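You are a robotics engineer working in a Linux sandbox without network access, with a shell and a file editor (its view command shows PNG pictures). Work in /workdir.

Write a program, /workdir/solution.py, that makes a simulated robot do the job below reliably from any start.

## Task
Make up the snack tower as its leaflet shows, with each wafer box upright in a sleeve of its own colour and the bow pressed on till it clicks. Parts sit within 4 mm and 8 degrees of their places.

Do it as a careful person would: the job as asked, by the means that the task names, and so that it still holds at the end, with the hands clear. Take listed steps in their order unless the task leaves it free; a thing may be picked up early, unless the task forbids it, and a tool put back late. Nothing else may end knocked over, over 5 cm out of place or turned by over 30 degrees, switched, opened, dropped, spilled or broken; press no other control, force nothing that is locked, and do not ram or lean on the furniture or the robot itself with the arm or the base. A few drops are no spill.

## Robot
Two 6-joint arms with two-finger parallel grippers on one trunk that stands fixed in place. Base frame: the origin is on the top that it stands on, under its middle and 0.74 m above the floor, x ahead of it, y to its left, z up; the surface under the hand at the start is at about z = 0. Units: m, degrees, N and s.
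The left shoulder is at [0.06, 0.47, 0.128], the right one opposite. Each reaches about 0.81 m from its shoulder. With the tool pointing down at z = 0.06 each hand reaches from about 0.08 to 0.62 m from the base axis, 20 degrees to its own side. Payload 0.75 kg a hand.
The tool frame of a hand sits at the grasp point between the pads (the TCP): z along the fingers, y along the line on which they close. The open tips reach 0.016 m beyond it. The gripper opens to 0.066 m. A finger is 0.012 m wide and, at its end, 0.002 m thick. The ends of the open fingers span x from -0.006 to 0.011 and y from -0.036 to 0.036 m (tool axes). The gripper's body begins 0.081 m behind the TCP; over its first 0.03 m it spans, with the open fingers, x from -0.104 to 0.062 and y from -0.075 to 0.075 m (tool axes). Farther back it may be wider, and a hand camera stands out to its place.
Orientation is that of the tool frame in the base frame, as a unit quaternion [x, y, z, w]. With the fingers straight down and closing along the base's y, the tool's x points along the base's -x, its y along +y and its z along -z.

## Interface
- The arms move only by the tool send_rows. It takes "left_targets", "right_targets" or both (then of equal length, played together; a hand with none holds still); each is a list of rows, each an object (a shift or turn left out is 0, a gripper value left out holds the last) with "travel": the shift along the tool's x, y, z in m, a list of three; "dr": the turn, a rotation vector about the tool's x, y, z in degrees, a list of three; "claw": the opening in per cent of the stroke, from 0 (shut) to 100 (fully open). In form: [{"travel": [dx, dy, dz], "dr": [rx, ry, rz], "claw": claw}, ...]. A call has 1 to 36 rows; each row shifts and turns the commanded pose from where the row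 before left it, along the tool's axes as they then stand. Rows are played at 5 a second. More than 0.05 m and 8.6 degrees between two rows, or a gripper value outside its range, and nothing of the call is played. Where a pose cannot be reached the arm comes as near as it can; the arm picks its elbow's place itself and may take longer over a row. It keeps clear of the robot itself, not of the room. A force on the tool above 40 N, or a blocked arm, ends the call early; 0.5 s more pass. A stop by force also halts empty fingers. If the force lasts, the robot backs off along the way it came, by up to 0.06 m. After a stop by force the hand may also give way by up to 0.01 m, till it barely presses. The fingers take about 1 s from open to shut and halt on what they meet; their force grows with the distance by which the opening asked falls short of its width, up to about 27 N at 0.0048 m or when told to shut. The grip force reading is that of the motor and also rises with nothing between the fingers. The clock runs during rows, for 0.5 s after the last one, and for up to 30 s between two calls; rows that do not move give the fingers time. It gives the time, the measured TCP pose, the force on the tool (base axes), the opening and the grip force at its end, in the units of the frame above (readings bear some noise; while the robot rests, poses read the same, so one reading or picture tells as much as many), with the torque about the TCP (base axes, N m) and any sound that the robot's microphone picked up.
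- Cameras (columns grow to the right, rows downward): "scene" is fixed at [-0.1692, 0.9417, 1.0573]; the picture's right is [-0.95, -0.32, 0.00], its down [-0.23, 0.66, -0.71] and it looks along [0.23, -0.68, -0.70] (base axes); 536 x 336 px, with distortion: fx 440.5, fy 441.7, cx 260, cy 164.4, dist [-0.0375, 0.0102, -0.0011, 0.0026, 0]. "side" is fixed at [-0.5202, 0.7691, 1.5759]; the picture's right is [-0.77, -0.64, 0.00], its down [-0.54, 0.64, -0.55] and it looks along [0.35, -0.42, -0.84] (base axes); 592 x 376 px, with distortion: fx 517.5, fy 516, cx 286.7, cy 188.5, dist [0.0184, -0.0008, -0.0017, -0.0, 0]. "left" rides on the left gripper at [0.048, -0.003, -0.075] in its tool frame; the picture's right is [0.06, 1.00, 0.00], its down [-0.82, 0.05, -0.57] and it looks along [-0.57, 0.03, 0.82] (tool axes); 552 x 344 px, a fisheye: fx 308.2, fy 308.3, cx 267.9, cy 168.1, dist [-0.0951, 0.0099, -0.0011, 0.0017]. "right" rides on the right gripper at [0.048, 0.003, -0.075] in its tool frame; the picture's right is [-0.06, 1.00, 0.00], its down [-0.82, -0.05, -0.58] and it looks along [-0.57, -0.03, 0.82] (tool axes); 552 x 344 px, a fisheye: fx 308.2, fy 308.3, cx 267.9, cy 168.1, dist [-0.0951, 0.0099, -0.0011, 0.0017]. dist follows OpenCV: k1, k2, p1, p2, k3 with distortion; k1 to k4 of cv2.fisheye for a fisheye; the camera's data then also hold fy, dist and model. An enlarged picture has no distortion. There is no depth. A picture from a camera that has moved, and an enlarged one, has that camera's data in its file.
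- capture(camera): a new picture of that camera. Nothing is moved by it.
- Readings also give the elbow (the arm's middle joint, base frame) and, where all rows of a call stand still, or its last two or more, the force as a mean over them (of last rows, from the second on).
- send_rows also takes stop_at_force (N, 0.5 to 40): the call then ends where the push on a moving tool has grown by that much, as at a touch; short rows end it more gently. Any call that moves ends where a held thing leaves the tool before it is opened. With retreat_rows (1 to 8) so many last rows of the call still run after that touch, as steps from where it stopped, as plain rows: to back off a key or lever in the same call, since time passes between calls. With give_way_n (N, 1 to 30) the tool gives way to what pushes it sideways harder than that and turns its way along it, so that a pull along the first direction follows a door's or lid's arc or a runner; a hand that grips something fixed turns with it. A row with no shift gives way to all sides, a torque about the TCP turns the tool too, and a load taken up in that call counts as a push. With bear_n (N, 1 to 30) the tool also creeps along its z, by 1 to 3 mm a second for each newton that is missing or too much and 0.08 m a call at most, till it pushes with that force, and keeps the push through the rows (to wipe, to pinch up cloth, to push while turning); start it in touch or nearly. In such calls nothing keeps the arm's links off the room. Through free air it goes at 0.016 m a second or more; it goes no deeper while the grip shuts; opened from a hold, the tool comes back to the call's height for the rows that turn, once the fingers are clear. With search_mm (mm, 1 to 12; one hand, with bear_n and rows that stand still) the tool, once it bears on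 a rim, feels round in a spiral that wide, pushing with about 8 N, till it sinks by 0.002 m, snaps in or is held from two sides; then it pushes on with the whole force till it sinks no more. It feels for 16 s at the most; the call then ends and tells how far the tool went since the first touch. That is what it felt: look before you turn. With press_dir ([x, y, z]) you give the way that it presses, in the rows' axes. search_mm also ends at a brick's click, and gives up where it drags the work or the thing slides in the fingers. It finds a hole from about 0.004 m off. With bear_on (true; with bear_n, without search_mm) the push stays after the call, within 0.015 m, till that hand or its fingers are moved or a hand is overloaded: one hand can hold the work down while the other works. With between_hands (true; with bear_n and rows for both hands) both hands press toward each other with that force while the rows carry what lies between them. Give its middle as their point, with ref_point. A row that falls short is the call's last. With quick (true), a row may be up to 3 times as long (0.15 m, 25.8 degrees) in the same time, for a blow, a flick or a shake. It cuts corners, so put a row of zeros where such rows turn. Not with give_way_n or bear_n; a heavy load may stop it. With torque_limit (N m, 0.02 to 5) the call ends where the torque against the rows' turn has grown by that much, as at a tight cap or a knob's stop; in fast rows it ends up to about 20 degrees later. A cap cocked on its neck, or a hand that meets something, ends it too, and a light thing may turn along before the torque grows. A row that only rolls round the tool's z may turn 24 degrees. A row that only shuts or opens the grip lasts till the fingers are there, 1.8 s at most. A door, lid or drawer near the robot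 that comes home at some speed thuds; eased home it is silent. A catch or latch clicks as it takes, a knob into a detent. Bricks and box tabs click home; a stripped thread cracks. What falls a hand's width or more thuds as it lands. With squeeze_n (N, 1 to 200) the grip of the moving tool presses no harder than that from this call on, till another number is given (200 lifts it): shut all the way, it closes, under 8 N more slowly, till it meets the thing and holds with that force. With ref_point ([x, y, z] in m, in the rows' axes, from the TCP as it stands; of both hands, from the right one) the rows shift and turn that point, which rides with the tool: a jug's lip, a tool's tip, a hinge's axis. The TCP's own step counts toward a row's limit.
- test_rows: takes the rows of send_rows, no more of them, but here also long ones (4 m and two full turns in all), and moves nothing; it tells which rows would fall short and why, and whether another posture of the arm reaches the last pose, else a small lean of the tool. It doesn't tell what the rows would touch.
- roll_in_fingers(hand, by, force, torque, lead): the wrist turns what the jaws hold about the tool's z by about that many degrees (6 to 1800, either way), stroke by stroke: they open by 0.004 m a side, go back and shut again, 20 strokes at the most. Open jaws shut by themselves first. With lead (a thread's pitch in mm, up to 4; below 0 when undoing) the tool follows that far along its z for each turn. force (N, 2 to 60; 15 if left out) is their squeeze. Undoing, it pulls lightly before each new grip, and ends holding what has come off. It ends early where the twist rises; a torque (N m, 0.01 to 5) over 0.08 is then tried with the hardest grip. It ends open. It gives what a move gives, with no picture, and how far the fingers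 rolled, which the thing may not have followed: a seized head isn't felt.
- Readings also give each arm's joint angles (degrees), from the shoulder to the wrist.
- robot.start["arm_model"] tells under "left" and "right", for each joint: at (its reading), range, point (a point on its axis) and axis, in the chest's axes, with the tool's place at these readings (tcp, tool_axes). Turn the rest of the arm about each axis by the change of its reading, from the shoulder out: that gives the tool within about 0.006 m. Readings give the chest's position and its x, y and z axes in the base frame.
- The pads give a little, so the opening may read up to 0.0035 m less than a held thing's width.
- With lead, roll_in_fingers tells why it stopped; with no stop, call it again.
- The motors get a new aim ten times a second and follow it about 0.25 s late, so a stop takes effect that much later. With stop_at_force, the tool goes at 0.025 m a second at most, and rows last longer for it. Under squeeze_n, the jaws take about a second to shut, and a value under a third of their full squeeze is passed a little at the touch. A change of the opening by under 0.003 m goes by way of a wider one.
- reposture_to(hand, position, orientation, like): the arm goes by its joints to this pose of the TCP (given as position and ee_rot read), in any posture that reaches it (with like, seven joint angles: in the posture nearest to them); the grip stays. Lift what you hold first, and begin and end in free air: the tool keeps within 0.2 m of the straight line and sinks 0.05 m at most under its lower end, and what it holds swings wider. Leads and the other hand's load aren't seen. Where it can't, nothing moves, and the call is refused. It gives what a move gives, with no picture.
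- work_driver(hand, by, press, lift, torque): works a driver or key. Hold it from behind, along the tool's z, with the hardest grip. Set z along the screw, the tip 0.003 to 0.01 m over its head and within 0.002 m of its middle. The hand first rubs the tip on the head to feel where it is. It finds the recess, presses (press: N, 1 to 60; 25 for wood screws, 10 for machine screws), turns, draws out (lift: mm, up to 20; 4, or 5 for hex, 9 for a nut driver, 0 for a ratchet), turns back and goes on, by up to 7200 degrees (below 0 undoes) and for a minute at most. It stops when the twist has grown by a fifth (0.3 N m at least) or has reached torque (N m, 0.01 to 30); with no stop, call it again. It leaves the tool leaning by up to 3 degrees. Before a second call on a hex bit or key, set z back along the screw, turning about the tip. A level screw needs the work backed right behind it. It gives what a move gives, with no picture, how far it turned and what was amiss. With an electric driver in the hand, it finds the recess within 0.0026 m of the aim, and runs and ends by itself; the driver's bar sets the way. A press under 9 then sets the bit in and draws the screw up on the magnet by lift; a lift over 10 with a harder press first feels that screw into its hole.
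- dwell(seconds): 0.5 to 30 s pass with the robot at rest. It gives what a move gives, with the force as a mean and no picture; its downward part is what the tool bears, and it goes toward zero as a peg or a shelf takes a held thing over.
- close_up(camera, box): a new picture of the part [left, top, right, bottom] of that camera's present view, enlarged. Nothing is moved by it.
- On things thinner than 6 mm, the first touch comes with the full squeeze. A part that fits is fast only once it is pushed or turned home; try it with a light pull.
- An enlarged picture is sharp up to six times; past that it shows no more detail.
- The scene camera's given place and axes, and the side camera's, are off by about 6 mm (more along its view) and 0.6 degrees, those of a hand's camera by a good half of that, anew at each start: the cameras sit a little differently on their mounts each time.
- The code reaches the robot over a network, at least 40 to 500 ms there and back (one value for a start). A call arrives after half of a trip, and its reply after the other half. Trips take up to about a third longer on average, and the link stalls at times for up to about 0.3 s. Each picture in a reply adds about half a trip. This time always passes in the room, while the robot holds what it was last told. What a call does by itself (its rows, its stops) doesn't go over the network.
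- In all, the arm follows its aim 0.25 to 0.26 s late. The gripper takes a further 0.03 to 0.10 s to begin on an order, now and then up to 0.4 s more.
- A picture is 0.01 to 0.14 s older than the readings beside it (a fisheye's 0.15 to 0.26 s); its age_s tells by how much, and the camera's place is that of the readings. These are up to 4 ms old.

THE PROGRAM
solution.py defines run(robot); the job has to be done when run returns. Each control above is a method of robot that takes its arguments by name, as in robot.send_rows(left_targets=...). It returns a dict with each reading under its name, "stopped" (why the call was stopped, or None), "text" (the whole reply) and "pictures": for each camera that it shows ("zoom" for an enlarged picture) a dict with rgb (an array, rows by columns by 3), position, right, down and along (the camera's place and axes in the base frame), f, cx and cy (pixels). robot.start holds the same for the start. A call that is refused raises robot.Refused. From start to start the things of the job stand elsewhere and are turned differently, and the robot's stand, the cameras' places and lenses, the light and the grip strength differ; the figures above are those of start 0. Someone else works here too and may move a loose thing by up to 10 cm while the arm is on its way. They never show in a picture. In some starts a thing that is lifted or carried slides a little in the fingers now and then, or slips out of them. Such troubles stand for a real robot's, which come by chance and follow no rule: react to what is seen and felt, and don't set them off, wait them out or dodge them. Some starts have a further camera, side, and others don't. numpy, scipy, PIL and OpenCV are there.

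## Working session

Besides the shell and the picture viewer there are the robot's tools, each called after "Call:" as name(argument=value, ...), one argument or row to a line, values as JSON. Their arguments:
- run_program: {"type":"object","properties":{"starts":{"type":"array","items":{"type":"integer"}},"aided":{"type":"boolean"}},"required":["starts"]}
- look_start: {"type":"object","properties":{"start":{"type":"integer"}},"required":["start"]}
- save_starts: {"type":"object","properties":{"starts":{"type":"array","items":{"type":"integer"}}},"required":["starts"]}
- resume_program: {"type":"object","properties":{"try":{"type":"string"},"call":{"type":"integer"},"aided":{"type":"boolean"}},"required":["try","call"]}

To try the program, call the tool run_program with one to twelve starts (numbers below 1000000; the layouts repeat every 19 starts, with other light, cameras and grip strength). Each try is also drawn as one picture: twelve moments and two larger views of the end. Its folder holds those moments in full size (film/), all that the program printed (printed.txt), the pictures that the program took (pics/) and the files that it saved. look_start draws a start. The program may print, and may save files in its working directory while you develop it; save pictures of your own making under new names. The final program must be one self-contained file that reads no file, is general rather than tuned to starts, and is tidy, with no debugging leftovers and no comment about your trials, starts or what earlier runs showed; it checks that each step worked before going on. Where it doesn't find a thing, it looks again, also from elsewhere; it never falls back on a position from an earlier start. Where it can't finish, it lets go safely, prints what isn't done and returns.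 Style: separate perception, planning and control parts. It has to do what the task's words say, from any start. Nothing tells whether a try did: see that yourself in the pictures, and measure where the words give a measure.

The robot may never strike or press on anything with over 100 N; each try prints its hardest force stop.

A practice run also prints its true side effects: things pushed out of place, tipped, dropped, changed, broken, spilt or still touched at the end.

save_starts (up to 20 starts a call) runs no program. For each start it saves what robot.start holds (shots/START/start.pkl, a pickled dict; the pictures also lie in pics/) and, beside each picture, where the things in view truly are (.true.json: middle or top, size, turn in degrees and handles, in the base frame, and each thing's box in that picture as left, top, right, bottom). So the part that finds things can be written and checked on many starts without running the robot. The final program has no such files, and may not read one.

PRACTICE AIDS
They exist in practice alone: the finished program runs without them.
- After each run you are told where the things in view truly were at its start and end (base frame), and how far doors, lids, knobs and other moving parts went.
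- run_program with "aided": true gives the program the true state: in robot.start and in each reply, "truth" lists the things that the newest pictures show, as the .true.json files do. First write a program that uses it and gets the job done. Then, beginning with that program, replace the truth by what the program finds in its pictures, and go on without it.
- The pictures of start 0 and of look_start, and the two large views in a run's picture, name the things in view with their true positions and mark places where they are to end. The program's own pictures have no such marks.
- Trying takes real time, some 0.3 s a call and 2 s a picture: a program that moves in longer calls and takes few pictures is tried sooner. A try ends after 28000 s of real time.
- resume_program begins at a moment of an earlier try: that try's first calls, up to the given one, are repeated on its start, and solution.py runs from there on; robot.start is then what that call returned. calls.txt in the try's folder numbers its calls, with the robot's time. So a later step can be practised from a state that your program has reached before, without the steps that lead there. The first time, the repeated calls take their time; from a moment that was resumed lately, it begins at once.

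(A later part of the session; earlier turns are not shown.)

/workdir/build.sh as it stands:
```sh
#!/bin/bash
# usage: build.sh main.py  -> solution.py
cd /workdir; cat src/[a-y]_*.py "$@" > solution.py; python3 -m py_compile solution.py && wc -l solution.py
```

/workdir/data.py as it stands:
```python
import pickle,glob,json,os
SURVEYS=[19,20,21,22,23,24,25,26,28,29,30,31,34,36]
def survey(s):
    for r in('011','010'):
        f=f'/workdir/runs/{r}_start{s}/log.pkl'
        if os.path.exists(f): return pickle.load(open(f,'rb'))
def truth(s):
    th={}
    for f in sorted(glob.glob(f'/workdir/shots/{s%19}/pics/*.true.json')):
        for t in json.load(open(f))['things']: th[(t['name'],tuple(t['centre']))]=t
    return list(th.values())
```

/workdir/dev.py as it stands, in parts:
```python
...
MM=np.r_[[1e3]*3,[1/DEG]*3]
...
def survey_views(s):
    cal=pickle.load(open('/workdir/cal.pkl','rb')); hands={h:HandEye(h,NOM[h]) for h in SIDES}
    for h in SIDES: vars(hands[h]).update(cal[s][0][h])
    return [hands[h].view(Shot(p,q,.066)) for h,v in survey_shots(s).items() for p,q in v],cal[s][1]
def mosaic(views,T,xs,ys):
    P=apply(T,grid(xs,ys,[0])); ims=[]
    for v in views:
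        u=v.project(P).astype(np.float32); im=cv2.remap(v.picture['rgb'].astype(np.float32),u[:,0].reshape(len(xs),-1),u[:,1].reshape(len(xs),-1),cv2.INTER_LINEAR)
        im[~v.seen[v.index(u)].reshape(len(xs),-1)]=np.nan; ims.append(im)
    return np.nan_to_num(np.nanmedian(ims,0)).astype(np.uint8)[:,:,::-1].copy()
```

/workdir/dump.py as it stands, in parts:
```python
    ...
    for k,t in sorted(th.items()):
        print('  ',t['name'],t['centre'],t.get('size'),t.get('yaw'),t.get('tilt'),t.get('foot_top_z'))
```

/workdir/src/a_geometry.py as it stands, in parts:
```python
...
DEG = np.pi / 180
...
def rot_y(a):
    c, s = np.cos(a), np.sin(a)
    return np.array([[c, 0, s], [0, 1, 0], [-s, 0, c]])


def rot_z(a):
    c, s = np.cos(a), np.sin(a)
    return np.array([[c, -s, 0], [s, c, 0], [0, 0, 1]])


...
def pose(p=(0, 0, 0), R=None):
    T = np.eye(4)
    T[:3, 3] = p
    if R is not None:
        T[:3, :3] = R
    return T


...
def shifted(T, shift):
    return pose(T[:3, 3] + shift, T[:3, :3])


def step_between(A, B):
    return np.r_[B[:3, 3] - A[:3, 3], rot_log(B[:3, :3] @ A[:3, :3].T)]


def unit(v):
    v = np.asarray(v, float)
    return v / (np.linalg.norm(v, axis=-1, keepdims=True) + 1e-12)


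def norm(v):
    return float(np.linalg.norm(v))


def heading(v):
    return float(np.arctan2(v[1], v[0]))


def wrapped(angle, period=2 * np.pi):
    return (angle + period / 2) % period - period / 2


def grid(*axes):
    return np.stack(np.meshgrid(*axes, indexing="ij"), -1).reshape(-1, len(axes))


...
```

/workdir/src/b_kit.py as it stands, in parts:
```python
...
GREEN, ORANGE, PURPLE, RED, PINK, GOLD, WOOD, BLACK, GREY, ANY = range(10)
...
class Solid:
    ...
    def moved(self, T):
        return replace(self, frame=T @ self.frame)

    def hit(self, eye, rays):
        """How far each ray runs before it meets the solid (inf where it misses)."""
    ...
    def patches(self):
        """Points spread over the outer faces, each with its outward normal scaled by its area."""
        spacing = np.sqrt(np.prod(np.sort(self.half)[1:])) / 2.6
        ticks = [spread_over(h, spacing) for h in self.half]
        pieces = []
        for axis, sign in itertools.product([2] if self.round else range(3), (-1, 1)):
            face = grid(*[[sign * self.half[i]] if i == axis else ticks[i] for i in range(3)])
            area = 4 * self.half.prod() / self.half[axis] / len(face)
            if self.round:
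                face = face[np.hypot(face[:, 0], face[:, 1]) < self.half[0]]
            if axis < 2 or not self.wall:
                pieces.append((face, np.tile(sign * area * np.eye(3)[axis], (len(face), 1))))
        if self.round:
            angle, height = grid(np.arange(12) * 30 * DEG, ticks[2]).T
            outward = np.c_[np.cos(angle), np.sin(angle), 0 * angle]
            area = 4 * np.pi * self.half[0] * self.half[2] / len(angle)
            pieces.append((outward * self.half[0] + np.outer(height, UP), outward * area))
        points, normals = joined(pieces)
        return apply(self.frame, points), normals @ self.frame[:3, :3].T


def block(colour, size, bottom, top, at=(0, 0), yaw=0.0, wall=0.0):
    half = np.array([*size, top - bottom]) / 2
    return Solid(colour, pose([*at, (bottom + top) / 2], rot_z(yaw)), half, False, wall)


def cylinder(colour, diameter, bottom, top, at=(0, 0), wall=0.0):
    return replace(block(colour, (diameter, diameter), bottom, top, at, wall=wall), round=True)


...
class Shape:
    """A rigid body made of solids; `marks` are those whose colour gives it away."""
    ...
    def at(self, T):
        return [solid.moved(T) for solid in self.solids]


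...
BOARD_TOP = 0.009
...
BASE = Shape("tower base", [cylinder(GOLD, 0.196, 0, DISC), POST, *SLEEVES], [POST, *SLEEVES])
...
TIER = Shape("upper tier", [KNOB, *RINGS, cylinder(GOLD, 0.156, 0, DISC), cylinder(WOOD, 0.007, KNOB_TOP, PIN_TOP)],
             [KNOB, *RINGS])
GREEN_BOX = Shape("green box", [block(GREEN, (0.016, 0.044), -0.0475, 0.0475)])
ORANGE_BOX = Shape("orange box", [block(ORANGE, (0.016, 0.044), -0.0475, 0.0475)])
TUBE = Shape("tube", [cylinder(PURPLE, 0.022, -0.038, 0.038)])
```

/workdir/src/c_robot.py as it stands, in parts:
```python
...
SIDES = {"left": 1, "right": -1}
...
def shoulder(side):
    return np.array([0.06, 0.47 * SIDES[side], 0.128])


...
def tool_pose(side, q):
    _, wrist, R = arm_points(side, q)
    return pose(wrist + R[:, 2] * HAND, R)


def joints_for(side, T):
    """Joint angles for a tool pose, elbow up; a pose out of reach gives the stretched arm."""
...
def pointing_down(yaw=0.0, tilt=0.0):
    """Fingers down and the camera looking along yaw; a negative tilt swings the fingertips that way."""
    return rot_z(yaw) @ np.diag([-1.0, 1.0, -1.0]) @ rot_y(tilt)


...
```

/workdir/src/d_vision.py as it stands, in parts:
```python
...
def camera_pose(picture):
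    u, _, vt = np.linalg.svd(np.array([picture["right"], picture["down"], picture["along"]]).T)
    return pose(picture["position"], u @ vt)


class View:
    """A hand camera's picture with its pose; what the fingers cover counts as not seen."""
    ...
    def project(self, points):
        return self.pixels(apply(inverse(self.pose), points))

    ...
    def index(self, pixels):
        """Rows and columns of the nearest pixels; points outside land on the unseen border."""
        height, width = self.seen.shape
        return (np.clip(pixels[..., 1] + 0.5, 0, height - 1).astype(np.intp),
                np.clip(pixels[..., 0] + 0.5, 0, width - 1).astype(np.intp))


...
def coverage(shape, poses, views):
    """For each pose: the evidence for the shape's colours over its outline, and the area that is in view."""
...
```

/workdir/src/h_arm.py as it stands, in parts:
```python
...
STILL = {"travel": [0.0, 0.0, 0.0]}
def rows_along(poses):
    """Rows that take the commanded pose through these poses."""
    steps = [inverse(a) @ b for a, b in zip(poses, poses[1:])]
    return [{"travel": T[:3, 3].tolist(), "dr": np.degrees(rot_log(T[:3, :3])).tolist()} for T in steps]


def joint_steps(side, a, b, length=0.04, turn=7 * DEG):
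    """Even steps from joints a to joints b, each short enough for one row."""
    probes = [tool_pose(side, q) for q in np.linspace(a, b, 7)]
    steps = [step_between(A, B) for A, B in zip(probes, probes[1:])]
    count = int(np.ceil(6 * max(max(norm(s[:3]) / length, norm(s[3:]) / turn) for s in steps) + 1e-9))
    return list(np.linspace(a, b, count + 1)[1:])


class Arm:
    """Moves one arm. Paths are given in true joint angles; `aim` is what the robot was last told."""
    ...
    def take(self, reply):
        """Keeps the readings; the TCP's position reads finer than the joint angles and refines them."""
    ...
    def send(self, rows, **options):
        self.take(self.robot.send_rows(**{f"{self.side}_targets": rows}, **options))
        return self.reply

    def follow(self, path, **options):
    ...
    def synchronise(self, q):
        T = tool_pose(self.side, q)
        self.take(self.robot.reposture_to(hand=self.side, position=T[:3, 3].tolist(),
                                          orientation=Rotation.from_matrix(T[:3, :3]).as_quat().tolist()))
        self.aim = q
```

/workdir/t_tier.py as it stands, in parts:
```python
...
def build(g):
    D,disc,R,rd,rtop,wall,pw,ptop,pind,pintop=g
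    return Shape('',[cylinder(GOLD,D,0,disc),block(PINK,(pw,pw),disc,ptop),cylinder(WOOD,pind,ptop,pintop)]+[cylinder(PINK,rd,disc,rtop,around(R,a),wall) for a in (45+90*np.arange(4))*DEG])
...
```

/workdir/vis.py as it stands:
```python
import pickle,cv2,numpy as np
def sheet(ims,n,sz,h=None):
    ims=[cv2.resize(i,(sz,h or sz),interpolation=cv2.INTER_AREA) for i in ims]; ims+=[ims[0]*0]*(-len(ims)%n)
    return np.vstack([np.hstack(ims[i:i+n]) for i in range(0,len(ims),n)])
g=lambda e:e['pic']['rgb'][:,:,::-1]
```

```bash
cd /workdir && export OMP_NUM_THREADS=1 OPENBLAS_NUM_THREADS=1 && cat > t_ctl.py <<'EOF'
from dev import *
O=pickle.load(open(sys.argv[1]+'/log.pkl','rb'))
for k in map(int,sys.argv[2:]):
    h,L=O[k]
    print(h,np.degrees(L[0]['goal']).round(0))
    for e in L:
        d=step_between(tool_pose(h,e['goal']),tool_pose(h,e['read']))*MM
        f=lambda v,p='%5.2f':' '.join(p%x for x in v)
        print(f(d[:3],'%5.1f'),'| want',f(np.degrees(e['goal']-e['before'])[[0,1,2,4]].clip(-9,9)),'| got',f(np.degrees(e['read']-e['before'])[[0,1,2,4]].clip(-9,9)),'| lead',f(np.degrees(e['aim']-e['read'])),'|',f(e['force'],'%3.0f'))
EOF
python3 t_ctl.py runs/012_start0 1 2 5
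```

```text
left [-76.   9.  81.   6.  77. -25.]
  0.4   0.2   1.3 | want -2.99  7.24 -9.00 -6.52 | got -2.98  7.11 -9.00 -6.51 | lead -0.18 -0.19 -0.79  0.16 -0.31 -0.20 |  -2   7  -2
 -0.4   0.3  -2.1 | want  0.00  0.13  0.04  0.00 | got -0.07  0.27  0.20  0.01 | lead  0.01 -0.36  0.09 -0.07 -0.04  0.09 |   0   1   2
  0.5  -1.8   3.0 | want  0.06 -0.14 -0.16  0.00 | got  0.07  0.00 -0.87  0.22 | lead  0.04 -2.29 -0.08 -0.17 -0.25 -0.01 |   0   2  -4
  0.3  -1.0   1.2 | want  0.00 -0.14  0.71 -0.24 | got -0.03 -0.07  0.42 -0.20 | lead -0.03 -2.33  0.41 -0.08 -0.34 -0.01 |   2  -7   2
 -0.0   1.0  -0.8 | want  0.00 -0.07  0.29  0.00 | got  0.02 -0.16  0.55 -0.01 | lead -0.09 -2.23  0.10 -0.01 -0.04 -0.01 |   2  -7   2
 -1.9   0.9  -1.0 | want  0.00  0.09 -0.26  0.00 | got -0.25 -0.01  0.03  0.08 | lead  0.18 -0.23 -0.52 -0.07 -0.13  0.19 |  -2   6  -1
 -2.7  -0.3  -0.4 | want  0.32 -0.21  0.70 -0.80 | got  0.06 -0.16  0.66 -0.60 | lead  0.30 -2.30  0.18  0.04 -0.53  0.14 |   2 -10   3
 -0.6   0.6   0.2 | want  0.25 -0.05  0.00 -0.19 | got  0.20 -0.12  0.05 -0.05 | lead  0.30 -2.22 -0.19  0.19 -0.63 -0.03 |   0  -3  -0
  0.8  -0.6  -1.2 | want  0.05  0.07  0.00 -0.14 | got  0.14  0.29 -0.07 -0.19 | lead  0.20 -0.46 -0.07  0.12 -0.55 -0.13 |  -2   6  -2
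 -1.0  -2.0   2.3 | want -0.09 -0.20  0.80 -0.70 | got -0.28 -0.02  0.15 -0.45 | lead  0.01 -2.41  0.82  0.09 -0.82 -0.03 |   2  -8   3
  0.3  -0.7  -1.6 | want  0.19 -0.15  1.37 -1.00 | got  0.18 -0.01  1.50 -1.30 | lead  0.24 -2.51  0.57  0.00 -0.47 -0.23 |   1 -10   3
  0.4   0.4  -0.4 | want  0.00 -0.11  0.59 -0.45 | got  0.02 -0.23  0.86 -0.71 | lead  0.08 -2.36  0.33 -0.02 -0.27  0.06 |   2  -9   3
 -0.2   0.6  -0.1 | want  0.00  0.17  0.43 -0.48 | got -0.00  0.03  0.65 -0.58 | lead  0.11 -0.28  0.16  0.10 -0.22 -0.04 |  -0  -2   3
 -0.3   0.8  -0.6 | want  0.00  0.20  0.47 -0.65 | got -0.01  0.06  0.78 -0.80 | lead  0.11 -0.17 -0.10  0.10 -0.09 -0.04 |  -1   2   0
  0.1   0.7  -2.8 | want  0.01  0.14 -0.31  0.15 | got  0.04  0.29 -0.03  0.08 | lead  0.08 -0.46 -0.07  0.08 -0.17 -0.04 |  -1   2   0
left [-77.   0.  91.  -0.  80.   3.]
 -0.3   1.5   2.7 | want -0.78 -8.67  5.47  7.64 | got -0.98 -9.00  5.51  7.82 | lead  0.17 -1.82 -0.08 -0.41  0.07  0.46 |   2  -9   2
 -1.7   0.6   0.7 | want  0.20  0.44 -0.04 -0.18 | got  0.04  0.28  0.01 -0.03 | lead  0.39  0.08 -0.51 -0.20 -0.26  0.20 |  -2   3   1
  1.2   0.3  -2.3 | want  0.16  0.16 -0.06 -0.14 | got  0.40  0.45  0.00 -0.07 | lead  0.11 -0.24 -0.56  0.31 -0.30 -0.09 |  -1   6  -3
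  2.0  -0.1  -0.3 | want -0.25 -0.29 -0.06  0.00 | got -0.00 -0.00 -0.38  0.32 | lead -0.11 -2.20 -0.23  0.20 -0.41  0.01 |  -0   1  -4
 -0.0   0.1   1.3 | want -0.25 -0.29  0.32 -0.39 | got -0.30 -0.23 -0.01  0.01 | lead -0.01 -2.20  0.26 -0.11 -0.69  0.01 |   2  -7   2
  0.2  -1.1   0.9 | want  0.05 -0.06  0.33 -0.40 | got  0.04  0.02  0.08 -0.43 | lead  0.16 -2.27  0.44 -0.23 -0.58  0.01 |   1  -9   3
 -0.0  -0.3   0.8 | want  0.00  0.10  0.60 -0.50 | got -0.01  0.22  0.29 -0.22 | lead  0.08 -0.30  0.70  0.00 -0.86 -0.13 |  -0  -1   4
  0.7  -0.6  -0.4 | want  0.00 -0.12  0.31 -0.28 | got  0.02 -0.11  0.40 -0.60 | lead  0.05 -2.27  0.54 -0.11 -0.49  0.05 |   2  -8   4
 -0.5   1.4  -0.1 | want  0.00  0.00 -0.09  0.31 | got -0.02  0.01 -0.12  0.78 | lead  0.09 -1.28 -0.26  0.01 -0.36  0.05 |  -1   4  -5
  0.1   0.1   0.1 | want  0.00  0.00  0.76 -1.22 | got -0.03 -0.05  0.80 -1.28 | lead  0.10 -1.22  0.52 -0.09 -0.50  0.05 |   0  -4   3
  0.1   0.7  -0.5 | want  0.04  0.12  0.67 -0.70 | got  0.17  0.11  0.76 -0.62 | lead  0.03 -0.27  0.44 -0.04 -0.60 -0.05 |  -0  -1   3
  0.7   0.2   0.2 | want -0.13  0.06  0.61 -0.84 | got -0.12  0.01  0.64 -0.89 | lead -0.03 -0.22  0.42  0.02 -0.53  0.15 |   1  -1   2
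  0.3   0.6   0.1 | want  0.00  0.11  0.65 -0.70 | got -0.06  0.02  0.75 -0.68 | lead  0.07 -0.14  0.34 -0.31 -0.56  0.15 |   1  -1   4
 -0.1   0.1  -0.1 | want  0.05  0.17  0.58 -0.77 | got  0.10  0.05  0.76 -1.00 | lead  0.01 -0.05  0.17 -0.14 -0.32 -0.05 |   0  -2   3
  0.0   0.7  -1.7 | want -0.05  0.11 -0.18  0.23 | got  0.03  0.03  0.24 -0.09 | lead -0.02 -0.08 -0.07 -0.16 -0.24 -0.05 |   0  -2   3
right [83.  7. 82. -5. 87. 57.]
  0.8  -1.1  -1.7 | want  9.00  3.46 -9.00  9.00 | got  9.00  3.25 -8.81  9.00 | lead  0.26  0.06 -1.33 -0.09  0.74  0.51 |  -0  -8  -5
 -0.2   0.1   0.4 | want  0.15  0.21 -0.60  0.41 | got  0.12  0.48 -1.06  0.96 | lead  0.26 -0.26 -0.75 -0.07  0.11  0.35 |  -1  -8  -4
  0.3   1.1  -0.0 | want  0.00 -0.28  0.46 -0.55 | got -0.10 -0.02  0.11 -0.43 | lead  0.12 -2.18  0.32 -0.23 -0.45  0.06 |   1   9   3
  0.1  -0.5   0.4 | want  0.12 -0.25  0.35 -0.12 | got  0.22 -0.56  0.70 -0.47 | lead  0.16 -1.82 -0.11  0.05 -0.08  0.06 |   2  10   5
  1.2  -0.7  -0.4 | want -0.09  0.30 -0.35  0.35 | got -0.28  0.24 -0.19  0.29 | lead -0.02 -0.13 -1.01  0.15  0.28  0.06 |  -2  -8  -5
  0.6  -0.2  -0.0 | want  0.19  0.07 -0.17  0.00 | got  0.09  0.10 -0.21  0.09 | lead  0.28 -0.18 -0.93  0.03 -0.03  0.16 |  -1  -8  -4
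 -0.1   1.0   1.0 | want -0.14  0.41  0.00 -0.47 | got -0.15  0.26  0.02 -0.86 | lead -0.05 -0.03 -0.51 -0.00  0.23  0.16 |  -1   0   2
 -0.2   0.8   0.6 | want  0.00  0.15  0.00  0.38 | got -0.08  0.06  0.00  0.12 | lead  0.18  0.03 -0.49 -0.23  0.53  0.06 |  -0  -2  -0
 -0.2  -1.1  -1.5 | want  0.08  0.09  0.00  0.26 | got  0.05  0.29  0.00  0.65 | lead  0.30 -0.19 -0.49 -0.29  0.08  0.06 |  -1  -5  -2
 -1.2  -0.6  -0.8 | want  0.04 -0.19  0.75 -1.15 | got  0.24  0.01  0.62 -0.69 | lead  0.09 -2.10  0.10  0.02 -0.30  0.16 |   1  10   3
 -1.5  -0.3   0.7 | want -0.20 -0.18  0.88 -1.22 | got  0.00 -0.06  0.57 -0.69 | lead -0.26 -2.18  0.38 -0.06 -0.73  0.06 |   2   9   3
 -0.2  -0.3   0.1 | want -0.20 -0.10  1.04 -1.27 | got -0.24 -0.22  1.19 -1.40 | lead -0.18 -2.03  0.17 -0.19 -0.50  0.16 |   0   9   4
 -0.0   0.4  -1.0 | want  0.03  0.16  0.56 -0.62 | got  0.16  0.23  0.68 -0.83 | lead  0.00 -0.22  0.09 -0.03 -0.32 -0.07 |  -0   1   3
 -0.1   0.1  -0.8 | want -0.13  0.00  0.58 -0.54 | got -0.03  0.02  0.72 -0.70 | lead -0.28 -1.14 -0.03  0.30 -0.20 -0.32 |  -0   5   3
 -0.4   0.0  -2.5 | want -0.09 -0.02 -0.13  0.16 | got -0.01  0.01  0.31 -0.30 | lead -0.27 -1.15 -0.33  0.21  0.10 -0.32 |  -0   5   3
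```

```bash
cd /workdir && cat > exp/ctl.py <<'EOF'

import pickle
def run(robot):
    rng=np.random.default_rng(1); out=[]
    try:
        h='left'; a=Arm(robot,h); s=1
        q=joints_for(h,pose([.25,SIDES[h]*.45,.3],pointing_down())); a.follow(joint_steps(h,a.joints,q)); a.synchronise(q); a.trim[:]=0
        def note(tag): out.append((tag,a.reply['time_s'],a.aim.copy(),a.read.copy(),a.reply[h+'_ft_force']))
        T=pose([.2,.02,.24],pointing_down(-1,-.1))
        a.follow(joint_steps(h,a.joints,joints_for(h,T))); note('go')
        for i in range(5): a.take(robot.dwell(seconds=.5)); note('dwell')
        for i in range(5): a.send([STILL]); note('zero')
        def raw(d,n=1):
            new=a.aim+np.radians(d); a.send(rows_along([tool_pose(h,x) for x in np.linspace(a.aim,new,n+1)])); a.aim=new
        for i in range(14): raw([.08,0,0,0,0,0]); note('q0+')
        for i in range(14): raw([0,0,.12,0,0,0]); note('q2+')
        for i in range(14): raw([0,.2,0,0,0,0]); note('q1+')
        for i in range(3): a.take(robot.dwell(seconds=2)); note('dwell')
        for i in range(6): raw([0,0,0,0,0,2 if i%2 else -2]); note('q5')
    finally: pickle.dump(out,open('log.pkl','wb'))
EOF
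./build.sh exp/ctl.py
```

```text
776 solution.py
```

Call:
run_program(
  starts=[0],
)

```text
start 0: the program ran to its end; ended at 74 s after 64 calls; force stops 0; side effects: none; picture: runs/013_start0/film.png
truly, at the start (base frame, m): tower base middle [0.224, 0.015, 0.073], turned -90.0 degrees; wafer box middle [0.229, 0.36, 0.048], turned 92.0 degrees; wafer box middle [0.48, 0.32, 0.008], turned -73.0 degrees; wafer box middle [0.309, 0.289, 0.057], turned -45.0 degrees; wafer box middle [0.396, 0.141, 0.057], turned -71.0 degrees; wafer box middle [0.02, 0.206, 0.022], turned 179.0 degrees; wafer box middle [0.055, 0.273, 0.048], turned -165.0 degrees; upper tier middle [0.342, -0.262, 0.046], turned 90.0 degrees; sweet tube middle [0.104, -0.329, 0.038], turned 106.0 degrees; sweet tube middle [0.006, -0.2, 0.038], turned 41.0 degrees; sweet tube middle [0.175, -0.359, 0.038], turned 157.0 degrees; sweet tube middle [0.082, -0.2, 0.038], turned -149.0 degrees; ribbon bow middle [0.376, 0.02, 0.033], turned -171.0 degrees; tower kit board middle [0.259, 0.015, 0.011], turned -90.0 degrees; yellow duster middle [0.314, 0.485, 0.014]; tower leaflet middle [0.529, 0.015, 0.133], turned -90.0 degrees
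truly, at the end (base frame, m): tower base middle [0.224, 0.015, 0.073], turned -90.0 degrees; wafer box middle [0.229, 0.36, 0.048], turned 92.0 degrees; wafer box middle [0.48, 0.32, 0.008], turned -73.0 degrees; wafer box middle [0.309, 0.289, 0.057], turned -45.0 degrees; wafer box middle [0.396, 0.141, 0.057], turned -71.0 degrees; wafer box middle [0.02, 0.206, 0.022], turned 179.0 degrees; wafer box middle [0.055, 0.273, 0.048], turned -165.0 degrees; upper tier middle [0.342, -0.262, 0.046], turned 90.0 degrees; sweet tube middle [0.104, -0.329, 0.038], turned 106.0 degrees; sweet tube middle [0.006, -0.2, 0.038], turned 41.0 degrees; sweet tube middle [0.175, -0.359, 0.038], turned 157.0 degrees; sweet tube middle [0.082, -0.2, 0.038], turned -149.0 degrees; ribbon bow middle [0.376, 0.02, 0.033], turned -171.0 degrees; tower kit board middle [0.259, 0.015, 0.011], turned -90.0 degrees; tower leaflet middle [0.529, 0.015, 0.133], turned -90.0 degrees; yellow duster middle [0.314, 0.485, 0.014]
```

```bash
cd /workdir && python3 -c "
import pickle,numpy as np
O=pickle.load(open('runs/013_start0/log.pkl','rb')); q0=O[0][3]
f=lambda v,p='%5.2f':' '.join(p%x for x in v)
for t,tm,a,r,F in O: print('%-5s %5.1f'%(t,tm),f(np.degrees(r-q0)),'| lead',f(np.degrees(a-r)[:3]),'|',f(F,'%3.0f'))
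"
```

```text
go      6.6  0.00  0.00  0.00  0.00  0.00  0.00 | lead -12.32  8.43 -8.03 |  -4   8  -5
dwell   7.9 -0.01  0.05 -0.09 -0.00 -0.06  0.00 | lead -12.31  8.39 -7.93 |  -2   5  -2
dwell   9.2 -0.03  0.05 -0.09 -0.01 -0.06  0.00 | lead -12.29  8.38 -7.94 |  -2   4  -2
dwell  10.4 -0.06  0.04 -0.07  0.02 -0.14  0.00 | lead -12.26  8.39 -7.96 |  -2   4  -2
dwell  11.7 -0.03  0.08 -0.14 -0.07 -0.13  0.00 | lead -12.29  8.36 -7.89 |  -2   4  -1
dwell  12.9 -0.05  0.09 -0.18 -0.08 -0.18  0.00 | lead -12.27  8.34 -7.85 |  -2   4  -2
zero   13.9 -0.05  0.10 -0.19 -0.08 -0.19  0.00 | lead -12.27  8.33 -7.84 |  -2   2  -1
zero   14.9 -0.06  0.13 -0.22 -0.08 -0.18  0.00 | lead -12.26  8.30 -7.81 |  -2   3  -0
zero   15.9 -0.06  0.14 -0.22 -0.08 -0.19  0.00 | lead -12.26  8.29 -7.81 |  -2   2  -1
zero   16.9 -0.07  0.17 -0.27 -0.08 -0.16  0.00 | lead -12.25  8.26 -7.76 |  -1   3  -1
zero   17.8 -0.07  0.18 -0.28 -0.09 -0.17  0.00 | lead -12.25  8.25 -7.75 |  -2   3  -1
q0+    18.8 -0.09  0.18 -0.30 -0.10 -0.19  0.00 | lead -12.15  8.25 -7.73 |  -2   5  -3
q0+    19.8 -0.10  0.18 -0.31 -0.10 -0.20  0.00 | lead -12.06  8.25 -7.71 |  -3   6  -5
q0+    20.8 -0.08  0.22 -0.37 -0.09 -0.19  0.00 | lead -11.99  8.21 -7.66 |  -1   3  -2
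q0+    21.8  0.15  0.21 -0.36 -0.08 -0.17  0.00 | lead -12.15  8.22 -7.67 |   1  -3   3
q0+    22.8  0.31  0.20 -0.28 -0.10 -0.22  0.20 | lead -12.22  8.23 -7.75 |  -0   1   0
q0+    23.8  0.34  0.21 -0.27 -0.08 -0.22  0.30 | lead -12.18  8.23 -7.76 |  -1   2  -1
q0+    24.7  0.37  0.19 -0.28  0.13 -0.21  0.00 | lead -12.13  8.24 -7.75 |   0   0  -1
q0+    25.7  0.38  0.20 -0.27  0.14 -0.22  0.00 | lead -12.06  8.23 -7.75 |  -1   0   1
q0+    26.6  0.43  0.20 -0.28  0.12 -0.23  0.00 | lead -12.03  8.23 -7.75 |  -2   4  -3
q0+    27.7  0.40  0.25 -0.36  0.20 -0.24  0.00 | lead -11.92  8.18 -7.67 |  -1   4  -2
q0+    28.7  0.48  0.25 -0.37  0.19 -0.25  0.00 | lead -11.92  8.18 -7.66 |  -1   2   1
q0+    29.7  0.49  0.29 -0.37  0.20 -0.27  0.00 | lead -11.85  8.15 -7.65 |  -1   1   0
q0+    30.7  0.74  0.28 -0.38  0.12 -0.27  0.00 | lead -12.02  8.15 -7.65 |  -2   2  -1
q0+    31.7  0.83  0.28 -0.40  0.11 -0.29  0.00 | lead -12.03  8.15 -7.63 |   0  -1   2
q2+    32.7  0.83  0.28 -0.39  0.12 -0.28  0.00 | lead -12.03  8.15 -7.52 |   0  -3   4
q2+    33.7  0.86  0.27 -0.15  0.13 -0.44  0.00 | lead -12.06  8.16 -7.64 |   2  -4   4
q2+    34.6  0.86  0.26  0.04  0.13 -0.45  0.00 | lead -12.06  8.17 -7.70 |   2  -5   4
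q2+    35.6  0.88  0.28  0.05  0.04 -0.45  0.00 | lead -12.08  8.15 -7.60 |  -0   0   0
q2+    36.6  0.90  0.26  0.09 -0.00 -0.48  0.00 | lead -12.10  8.17 -7.52 |   1  -2   3
q2+    37.6  0.91  0.28  0.10  0.00 -0.39  0.00 | lead -12.10  8.15 -7.41 |  -2   3  -2
q2+    38.6  0.91  0.29  0.12  0.00 -0.38  0.00 | lead -12.10  8.14 -7.30 |   2  -3   3
q2+    39.6  0.91  0.30  0.44  0.00 -0.37  0.00 | lead -12.11  8.13 -7.51 |   3  -4   3
q2+    40.6  0.90  0.29  0.96 -0.00 -0.64  0.00 | lead -12.10  8.14 -7.91 |   2  -4   5
q2+    41.5  1.03  0.30  1.09  0.02 -0.70  0.10 | lead -12.23  8.14 -7.92 |   1  -2   1
q2+    42.5  1.07  0.30  1.12 -0.07 -0.69  0.10 | lead -12.26  8.13 -7.82 |   1  -5   4
q2+    43.5  1.06  0.31  1.20 -0.07 -0.70  0.10 | lead -12.26  8.12 -7.79 |   2  -5   3
q2+    44.5  1.10  0.32  1.26 -0.06 -0.36  0.10 | lead -12.29  8.11 -7.73 |  -2   3  -2
q2+    45.5  1.10  0.33  1.28 -0.05 -0.33  0.10 | lead -12.30  8.10 -7.63 |   1  -3   4
q1+    46.5  1.05  0.32  1.49 -0.08 -0.47  0.10 | lead -12.25  8.31 -7.84 |   1  -5   4
q1+    47.7  1.08  0.34  1.62 -0.06 -0.65  0.10 | lead -12.28  8.49 -7.97 |  -0   0   0
q1+    48.7  1.07  0.34  1.63 -0.07 -0.64  0.10 | lead -12.27  8.69 -7.98 |   1  -0   2
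q1+    49.6  1.07  0.33  1.73 -0.07 -0.74  0.10 | lead -12.26  8.90 -8.07 |   0  -2   3
q1+    50.6  1.06  0.45  1.76 -0.07 -0.72  0.10 | lead -12.26  8.98 -8.11 |   1  -1   2
q1+    51.6  1.06  0.50  1.93 -0.07 -0.77  0.10 | lead -12.25  9.13 -8.28 |   1  -2   4
q1+    52.6  1.05  0.64  2.00 -0.08 -0.76  0.10 | lead -12.25  9.19 -8.35 |   0  -0   2
q1+    53.6  1.07  0.65  2.11 -0.07 -0.76  0.10 | lead -12.26  9.38 -8.46 |   0  -1   3
q1+    54.5  1.04  0.96  2.21 -0.08 -0.87  0.10 | lead -12.24  9.27 -8.55 |   1  -0   4
q1+    55.5  1.08  0.98  2.69 -0.06 -1.20  0.10 | lead -12.27  9.45 -9.03 |   1  -2   4
q1+    56.5  1.08  0.99  2.75 -0.06 -1.25  0.10 | lead -12.27  9.64 -9.09 |   0   1   4
q1+    57.5  1.06  1.02  2.75 -0.07 -1.22  0.10 | lead -12.26  9.81 -9.09 |  -0   2   5
q1+    58.5  1.07  1.18  2.60  0.09 -1.19 -0.10 | lead -12.27  9.86 -8.95 |  -4  10   1
q1+    59.4  1.10  1.26  2.52  0.10 -1.15 -0.10 | lead -12.29  9.98 -8.87 |  -3   9   3
dwell  62.2  1.16  1.36  2.45  0.13 -1.14 -0.10 | lead -12.36  9.87 -8.80 |  -2   8   2
dwell  65.0  1.15  1.42  2.42  0.22 -1.14 -0.10 | lead -12.34  9.81 -8.76 |  -0   4   7
dwell  67.8  1.18  1.44  2.44  0.19 -1.14 -0.10 | lead -12.38  9.79 -8.78 |   0   5   7
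q5     68.8  1.12  1.52  2.44  0.21 -1.12 -1.60 | lead -12.31  9.71 -8.79 |  -2   6   3
q5     69.8  1.13  1.51  2.50  0.31 -1.25 -1.50 | lead -12.32  9.72 -8.85 |   1   2   9
q5     70.8  1.15  1.57  2.52  0.33 -1.27 -1.50 | lead -12.35  9.66 -8.87 |   0   3   5
q5     71.9  1.16  1.58  2.52  0.33 -1.27 -1.40 | lead -12.36  9.65 -8.87 |   1   2   7
q5     72.9  1.18  1.58  2.55  0.34 -1.34 -1.40 | lead -12.38  9.66 -8.90 |   2   2   9
q5     73.8  1.15  1.57  2.60  0.43 -1.38 -1.40 | lead -12.35  9.66 -8.95 |   1   2   6
```

```bash
cd /workdir && head -c 1800 runs/013_start0/calls.txt; echo
```

```text
1 2.0 s send_rows
2 3.0 s reposture_to
3 6.6 s send_rows
4 7.9 s dwell
5 9.2 s dwell
6 10.4 s dwell
7 11.7 s dwell
8 12.9 s dwell
9 13.9 s send_rows
10 14.9 s send_rows
11 15.9 s send_rows
12 16.9 s send_rows
13 17.8 s send_rows
14 18.8 s send_rows
15 19.8 s send_rows
16 20.8 s send_rows
17 21.8 s send_rows
18 22.8 s send_rows
19 23.8 s send_rows
20 24.7 s send_rows
21 25.7 s send_rows
22 26.6 s send_rows
23 27.7 s send_rows
24 28.7 s send_rows
25 29.7 s send_rows
26 30.7 s send_rows
27 31.7 s send_rows
28 32.7 s send_rows
29 33.7 s send_rows
30 34.6 s send_rows
31 35.6 s send_rows
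32 36.6 s send_rows
33 37.6 s send_rows
34 38.6 s send_rows
35 39.6 s send_rows
36 40.6 s send_rows
37 41.5 s send_rows
38 42.5 s send_rows
39 43.5 s send_rows
40 44.5 s send_rows
41 45.5 s send_rows
42 46.5 s send_rows
43 47.7 s send_rows
44 48.7 s send_rows
45 49.6 s send_rows
46 50.6 s send_rows
47 51.6 s send_rows
48 52.6 s send_rows
49 53.6 s send_rows
50 54.5 s send_rows
51 55.5 s send_rows
52 56.5 s send_rows
53 57.5 s send_rows
54 58.5 s send_rows
55 59.4 s send_rows
56 62.2 s dwell
57 65.0 s dwell
58 67.8 s dwell
59 68.8 s send_rows
60 69.8 s send_rows
61 70.8 s send_rows
62 71.9 s send_rows
63 72.9 s send_rows
64 73.8 s send_rows
```

```bash
cd /workdir && export OMP_NUM_THREADS=1 OPENBLAS_NUM_THREADS=1 && cat > exp/rec.py <<'EOF'

import pickle, time, traceback
class Recorder:
    def __init__(self, robot):
        self.robot=robot; self.start=robot.start; self.Refused=robot.Refused; self.calls=[]; self.f=open('log.txt','w',buffering=1); self.truth=robot.start.get('truth')
    def note(self,*a): print('#%d'%len(self.calls),'cpu%.0f'%time.process_time(),*a,file=self.f)
    def __getattr__(self,name):
        def call(**k):
            try: r=getattr(self.robot,name)(**k)
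            except self.robot.Refused as e: self.note('REFUSED',name,e); raise
            self.calls.append((name,k,r))
            if r.get('truth'): self.truth=r['truth']
            if r.get('stopped'): self.note('STOP',name,r['stopped'])
            return r
        return call
    def save(self): pickle.dump((self.start,self.calls),open('calls.pkl','wb'))
EOF
cat > exp/bow.py <<'EOF'
def run(robot):
    R=Recorder(robot); out=[]
    try:
        arms={h:Arm(R,h) for h in SIDES}
        for h,a in arms.items():
            q=joints_for(h,pose([.25,SIDES[h]*.45,.3],pointing_down())); a.follow(joint_steps(h,a.joints,q)); a.synchronise(q); a.trim[:]=0
        b=np.array([t for t in robot.start['truth'] if t['name']=='ribbon bow'][0]['centre']); h='left'; a=arms[h]
        def go(T): a.follow(joint_steps(h,a.joints,joints_for(h,T)))
        def snap(P,rad,cam=h):
            p=R.capture(camera=cam)['pictures'][cam]; v=View(p,np.ones(3),np.eye(4),camera_pose(p),None); u=v.project(P); r=p['f']*rad/norm(P-v.eye)
            z=R.close_up(camera=cam,box=[int(max(0,u[0]-r)),int(max(0,u[1]-r)),int(min(552,u[0]+r)),int(min(344,u[1]+r))])['pictures']['zoom']; out.append((p,z,arms[cam].read,R.truth))
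        yaw=heading(b-shoulder(h))
        for dy,el in((0,18),(.5,25),(-.5,35)):
            Rr=pointing_down(yaw+dy,-(90-el+35-18)*DEG) if 0 else pointing_down(yaw+dy+np.pi,(90-el-35)*DEG)
            eye=b-(Rr@a.eye.mount[:3,2])*.2; T=pose(eye-Rr@a.eye.mount[:3,3],Rr); q=joints_for(h,T); R.note(np.degrees(q).round(),T[:3,3])
            if abs(q[5])>2.9: q[5]=np.sign(q[5])*2.9
            a.follow(joint_steps(h,a.joints,joints_for(h,shifted(tool_pose(h,q),[0,0,.12])))); a.follow(joint_steps(h,a.joints,q)); snap(b,.045); go(shifted(tool_pose(h,q),[0,0,.12]))
    finally: R.save(); pickle.dump(out,open('log.pkl','wb'))
EOF
cat > t_b.py <<'EOF'
from dev import *
C=[]
for s in SURVEYS:
    V,B=survey_views(s); b=np.array([t for t in truth(s) if t['name']=='ribbon bow'][0]['centre'])
    for v in V:
        u=v.project(b); d=norm(b-v.eye); el=np.arcsin((v.eye[2]-b[2])/d)/DEG
        if v.seen[v.index(u)] and 40<u[0]<510 and 40<u[1]<300: C.append((el,d,s,v.picture['rgb'][int(u[1])-36:int(u[1])+36,int(u[0])-36:int(u[0])+36,::-1]))
C.sort(key=lambda c:c[0]); print([(round(c[0]),round(c[1],2),c[2]) for c in C[:12]])
cv2.imwrite('v/m.png',sheet([cv2.resize(c[3],None,fx=4,fy=4,interpolation=cv2.INTER_CUBIC) for c in C[:12]],6,250))
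EOF
python3 t_b.py
```

```text
[(31, 0.65, 31), (37, 0.53, 30), (38, 0.52, 25), (39, 0.5, 20), (39, 0.5, 28), (39, 0.5, 29), (39, 0.51, 34), (39, 0.51, 25), (39, 0.52, 21), (40, 0.48, 36), (40, 0.48, 25), (41, 0.48, 22)]
```

```bash
cd /workdir && free -g | head -2 && export OMP_NUM_THREADS=1 OPENBLAS_NUM_THREADS=1 && cat > t_b.py <<'EOF'
from dev import *
V,B=survey_views(26)
cv2.imwrite('v/m.png',sheet([v.picture['rgb'][:,:,::-1].copy() for v in V],4,460,287))
EOF
python3 t_b.py
```

```text
               total        used        free      shared  buff/cache   available
Mem:               3           0           3           0           0           3
```

View /workdir/v/m.png

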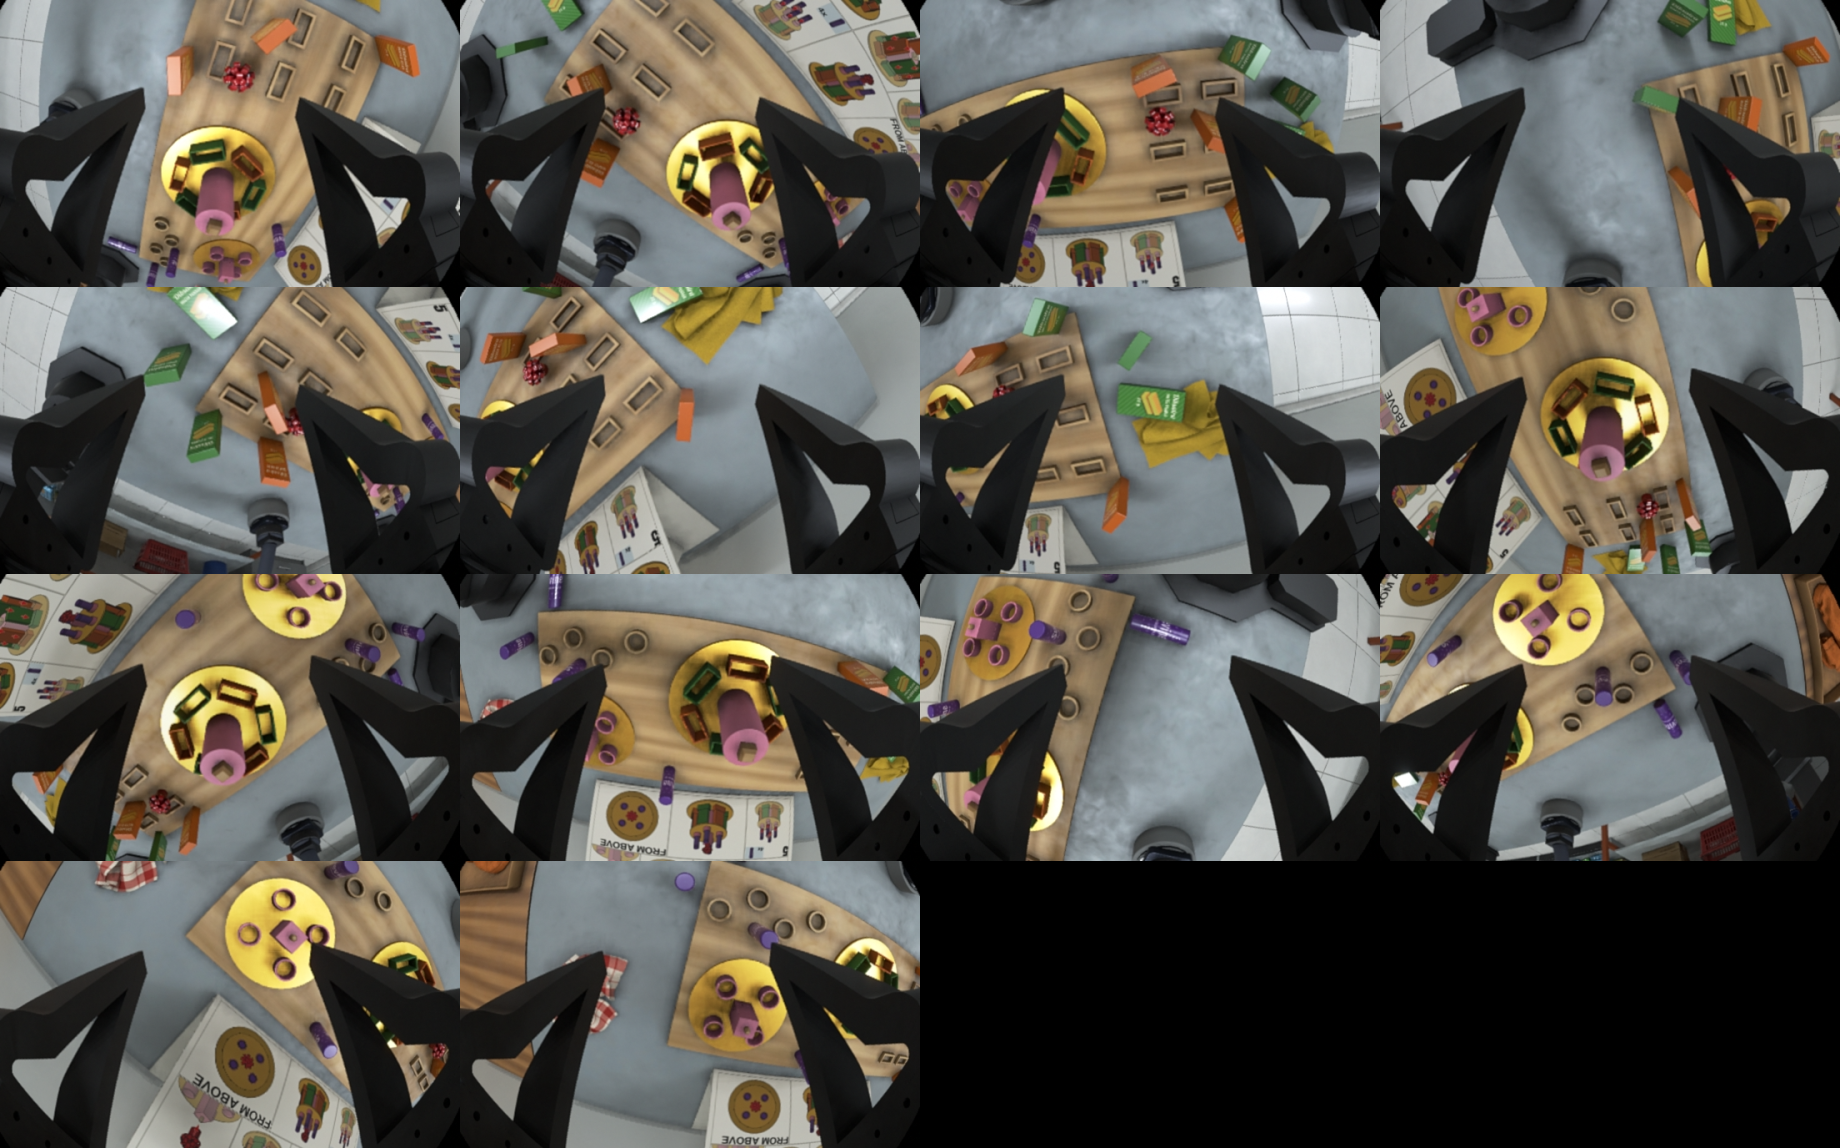

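```bash
cd /workdir && export OMP_NUM_THREADS=1 OPENBLAS_NUM_THREADS=1 && cat > t_b.py <<'EOF'
from dev import *
ims=[]
for s in (26,22,29):
    V,B=survey_views(s); tr=truth(s)
    t=[t for t in tr if t['name']=='tower leaflet'][0]; b=[t for t in tr if t['name']=='tower base'][0]
    off=B[:2,3]-b['centre'][:2]
    F=pose([*(t['centre'][:2]+off),0],rot_z((t['yaw']+90)*DEG))@pose([-.0965,0,0],rot_y(-62*DEG))
    ims.append(mosaic(V,F,np.arange(.32,-.03,-.001),np.arange(.25,-.25,-.001)))
cv2.imwrite('v/m.png',np.hstack(ims))
EOF
python3 t_b.py
```

```text
/workdir/dev.py:50: RuntimeWarning: All-NaN slice encountered
  return np.nan_to_num(np.nanmedian(ims,0)).astype(np.uint8)[:,:,::-1].copy()
```

View /workdir/v/m.png

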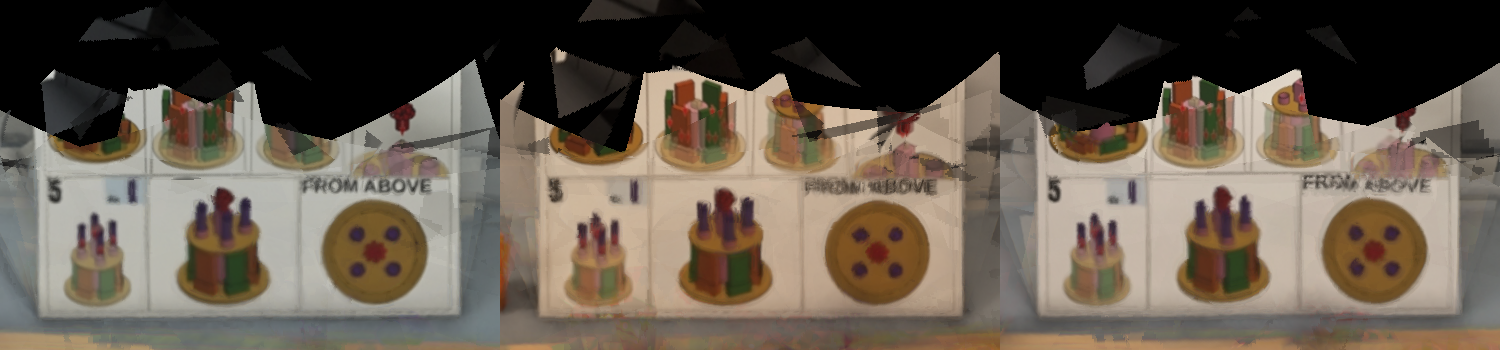

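```bash
cd /workdir && export OMP_NUM_THREADS=1 OPENBLAS_NUM_THREADS=1 && python3 - <<'EOF'
s=open('src/b_kit.py').read()
s=s.replace("spacing = np.sqrt(np.prod(np.sort(self.half)[1:])) / 2.6","spacing = min(0.025, np.sqrt(np.prod(np.sort(self.half)[1:])) / 2.6)")
s+='''BOW = Shape("bow", [cylinder(RED, 0.038, 0.024, 0.038), cylinder(RED, 0.026, 0.038, 0.046), cylinder(RED, 0.019, 0, 0.024)])

PLANK = block(WOOD, (0.3, 0.64), 0, BOARD_TOP)
HOLDERS = ([block(WOOD, (0.029, 0.057), BOARD_TOP, 0.021, at, wall=0.005) for at in grid([-0.089, 0, 0.089], [0.19, 0.275])]
           + [cylinder(WOOD, 0.035, BOARD_TOP, 0.021, (-0.109 + 0.032 * (k % 2), -0.152 - 0.047 * k), 0.005)
              for k in range(4)])
BOARD = Shape("board", [PLANK, *HOLDERS], [PLANK])

CARD = pose(R=rot_y(-62 * DEG))
DRAWINGS = [solid.moved(CARD) for solid in (cylinder(GOLD, 0.104, 0, 0.0005, (0.068, -0.124)),
                                            block(ORANGE, (0.04, 0.03), 0, 0.0005, (0.046, 0.044)),
                                            block(GREEN, (0.04, 0.02), 0, 0.0005, (0.045, 0.011)))]
LEAFLET = Shape("leaflet", [block(ANY, (0.3, 0.42), -0.002, 0, (0.15, 0)).moved(CARD), DRAWINGS[0]], DRAWINGS)
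'''
open('src/b_kit.py','w').write(s)
EOF
cat > t_col.py <<'EOF'
from dev import *
import dev
from collections import defaultdict
def truth_pose(t,off):
    return pose(np.r_[t['centre'][:2]+off,t['centre'][2]],rot_z((t['yaw']+90)*DEG))
S=defaultdict(list)
for s in SURVEYS:
    V,B=survey_views(s); tr=truth(s); off=B[:2,3]-[t for t in tr if t['name']=='tower base'][0]['centre'][:2]
    cal=pickle.load(open('/workdir/cal.pkl','rb'))[s][0]
    sol=[('base',x) for x in BASE.at(B)]
    for t in tr:
        T=truth_pose(t,off); n=t['name']
        if n=='wafer box' and not t['tilt']:
            sh=max((GREEN_BOX,ORANGE_BOX),key=lambda sh:coverage(sh,T[None],V)[0][0]); sol+=[('box',x) for x in sh.at(T)]
        if n=='sweet tube' and not t['tilt']: sol+=[('tube',x) for x in TUBE.at(T)]
        if n in('ribbon bow','upper tier','tower kit board','tower leaflet'):
            T[2,3]=t['foot_top_z'][0]
            if n=='tower leaflet': T=T@pose([-.0965,0,0])
            sol+=[(n[:8],x) for x in {'ribbon bow':BOW,'upper tier':TIER,'tower kit board':BOARD,'tower leaflet':LEAFLET}[n].at(T)]
    sol.append(('table',block(GREY,(.15,.5),-.01,0,(.03,0.05))))
    rng=np.random.default_rng(0)
    for k,v in enumerate(V):
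        gains=cal['left' if k<7 else 'right']['gains']
        hsv=cv2.cvtColor(cv2.GaussianBlur(np.clip(v.picture['rgb']*gains/255,0,1).astype(np.float32),(0,0),.6),cv2.COLOR_RGB2HSV)
        rays=unit(rng.normal(size=(6000,3))*[.5,.35,0]+[0,0,1])@v.pose[:3,:3].T
        ids=[]
        for d in ([0,0,0],[1,0,0],[-1,0,0],[0,1,0],[0,-1,0]):
            D=np.array([x.hit(v.eye,unit(rays+v.pose[:3,:3]@np.array(d)*.012)) for _,x in sol]); ids.append(np.where(np.isfinite(D.min(0)),D.argmin(0),-1))
        ids=np.array(ids); px=v.index(v.project(v.eye+rays)); ok=(ids==ids[0]).all(0)&(ids[0]>=0)&v.seen[px]
        for i,c in zip(ids[0][ok],hsv[px][ok]): S[(sol[i][0],sol[i][1].colour)].append([s,*c])
N='GREEN ORANGE PURPLE RED PINK GOLD WOOD BLACK GREY ANY'.split()
for (n,c),a in sorted(S.items()):
    a=np.array(a); mid=np.angle(np.exp(1j*a[:,1]*DEG).mean())/DEG; a[:,1]=wrapped(a[:,1]-mid,360)+mid
    P=[3,15,50,85,97]; med=np.array([np.median(a[a[:,0]==s,1:],0) for s in np.unique(a[:,0])])
    print('%-9s%-7s%6d'%(n,N[c],len(a)),'H',np.percentile(a[:,1],P).round(),'S',np.percentile(a[:,2],P).round(2),'V',np.percentile(a[:,3],P).round(2),'medH',med[:,0].min().round(),med[:,0].max().round(),'medS %.2f %.2f'%(med[:,1].min(),med[:,1].max()))
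EOF
python3 t_col.py
```

```text
Traceback (most recent call last):
  File "/workdir/t_col.py", line 12, in <module>
    T=truth_pose(t,off); n=t['name']
  File "/workdir/t_col.py", line 5, in truth_pose
    return pose(np.r_[t['centre'][:2]+off,t['centre'][2]],rot_z((t['yaw']+90)*DEG))
                                                                 ~^^^^^^^
KeyError: 'yaw'
```

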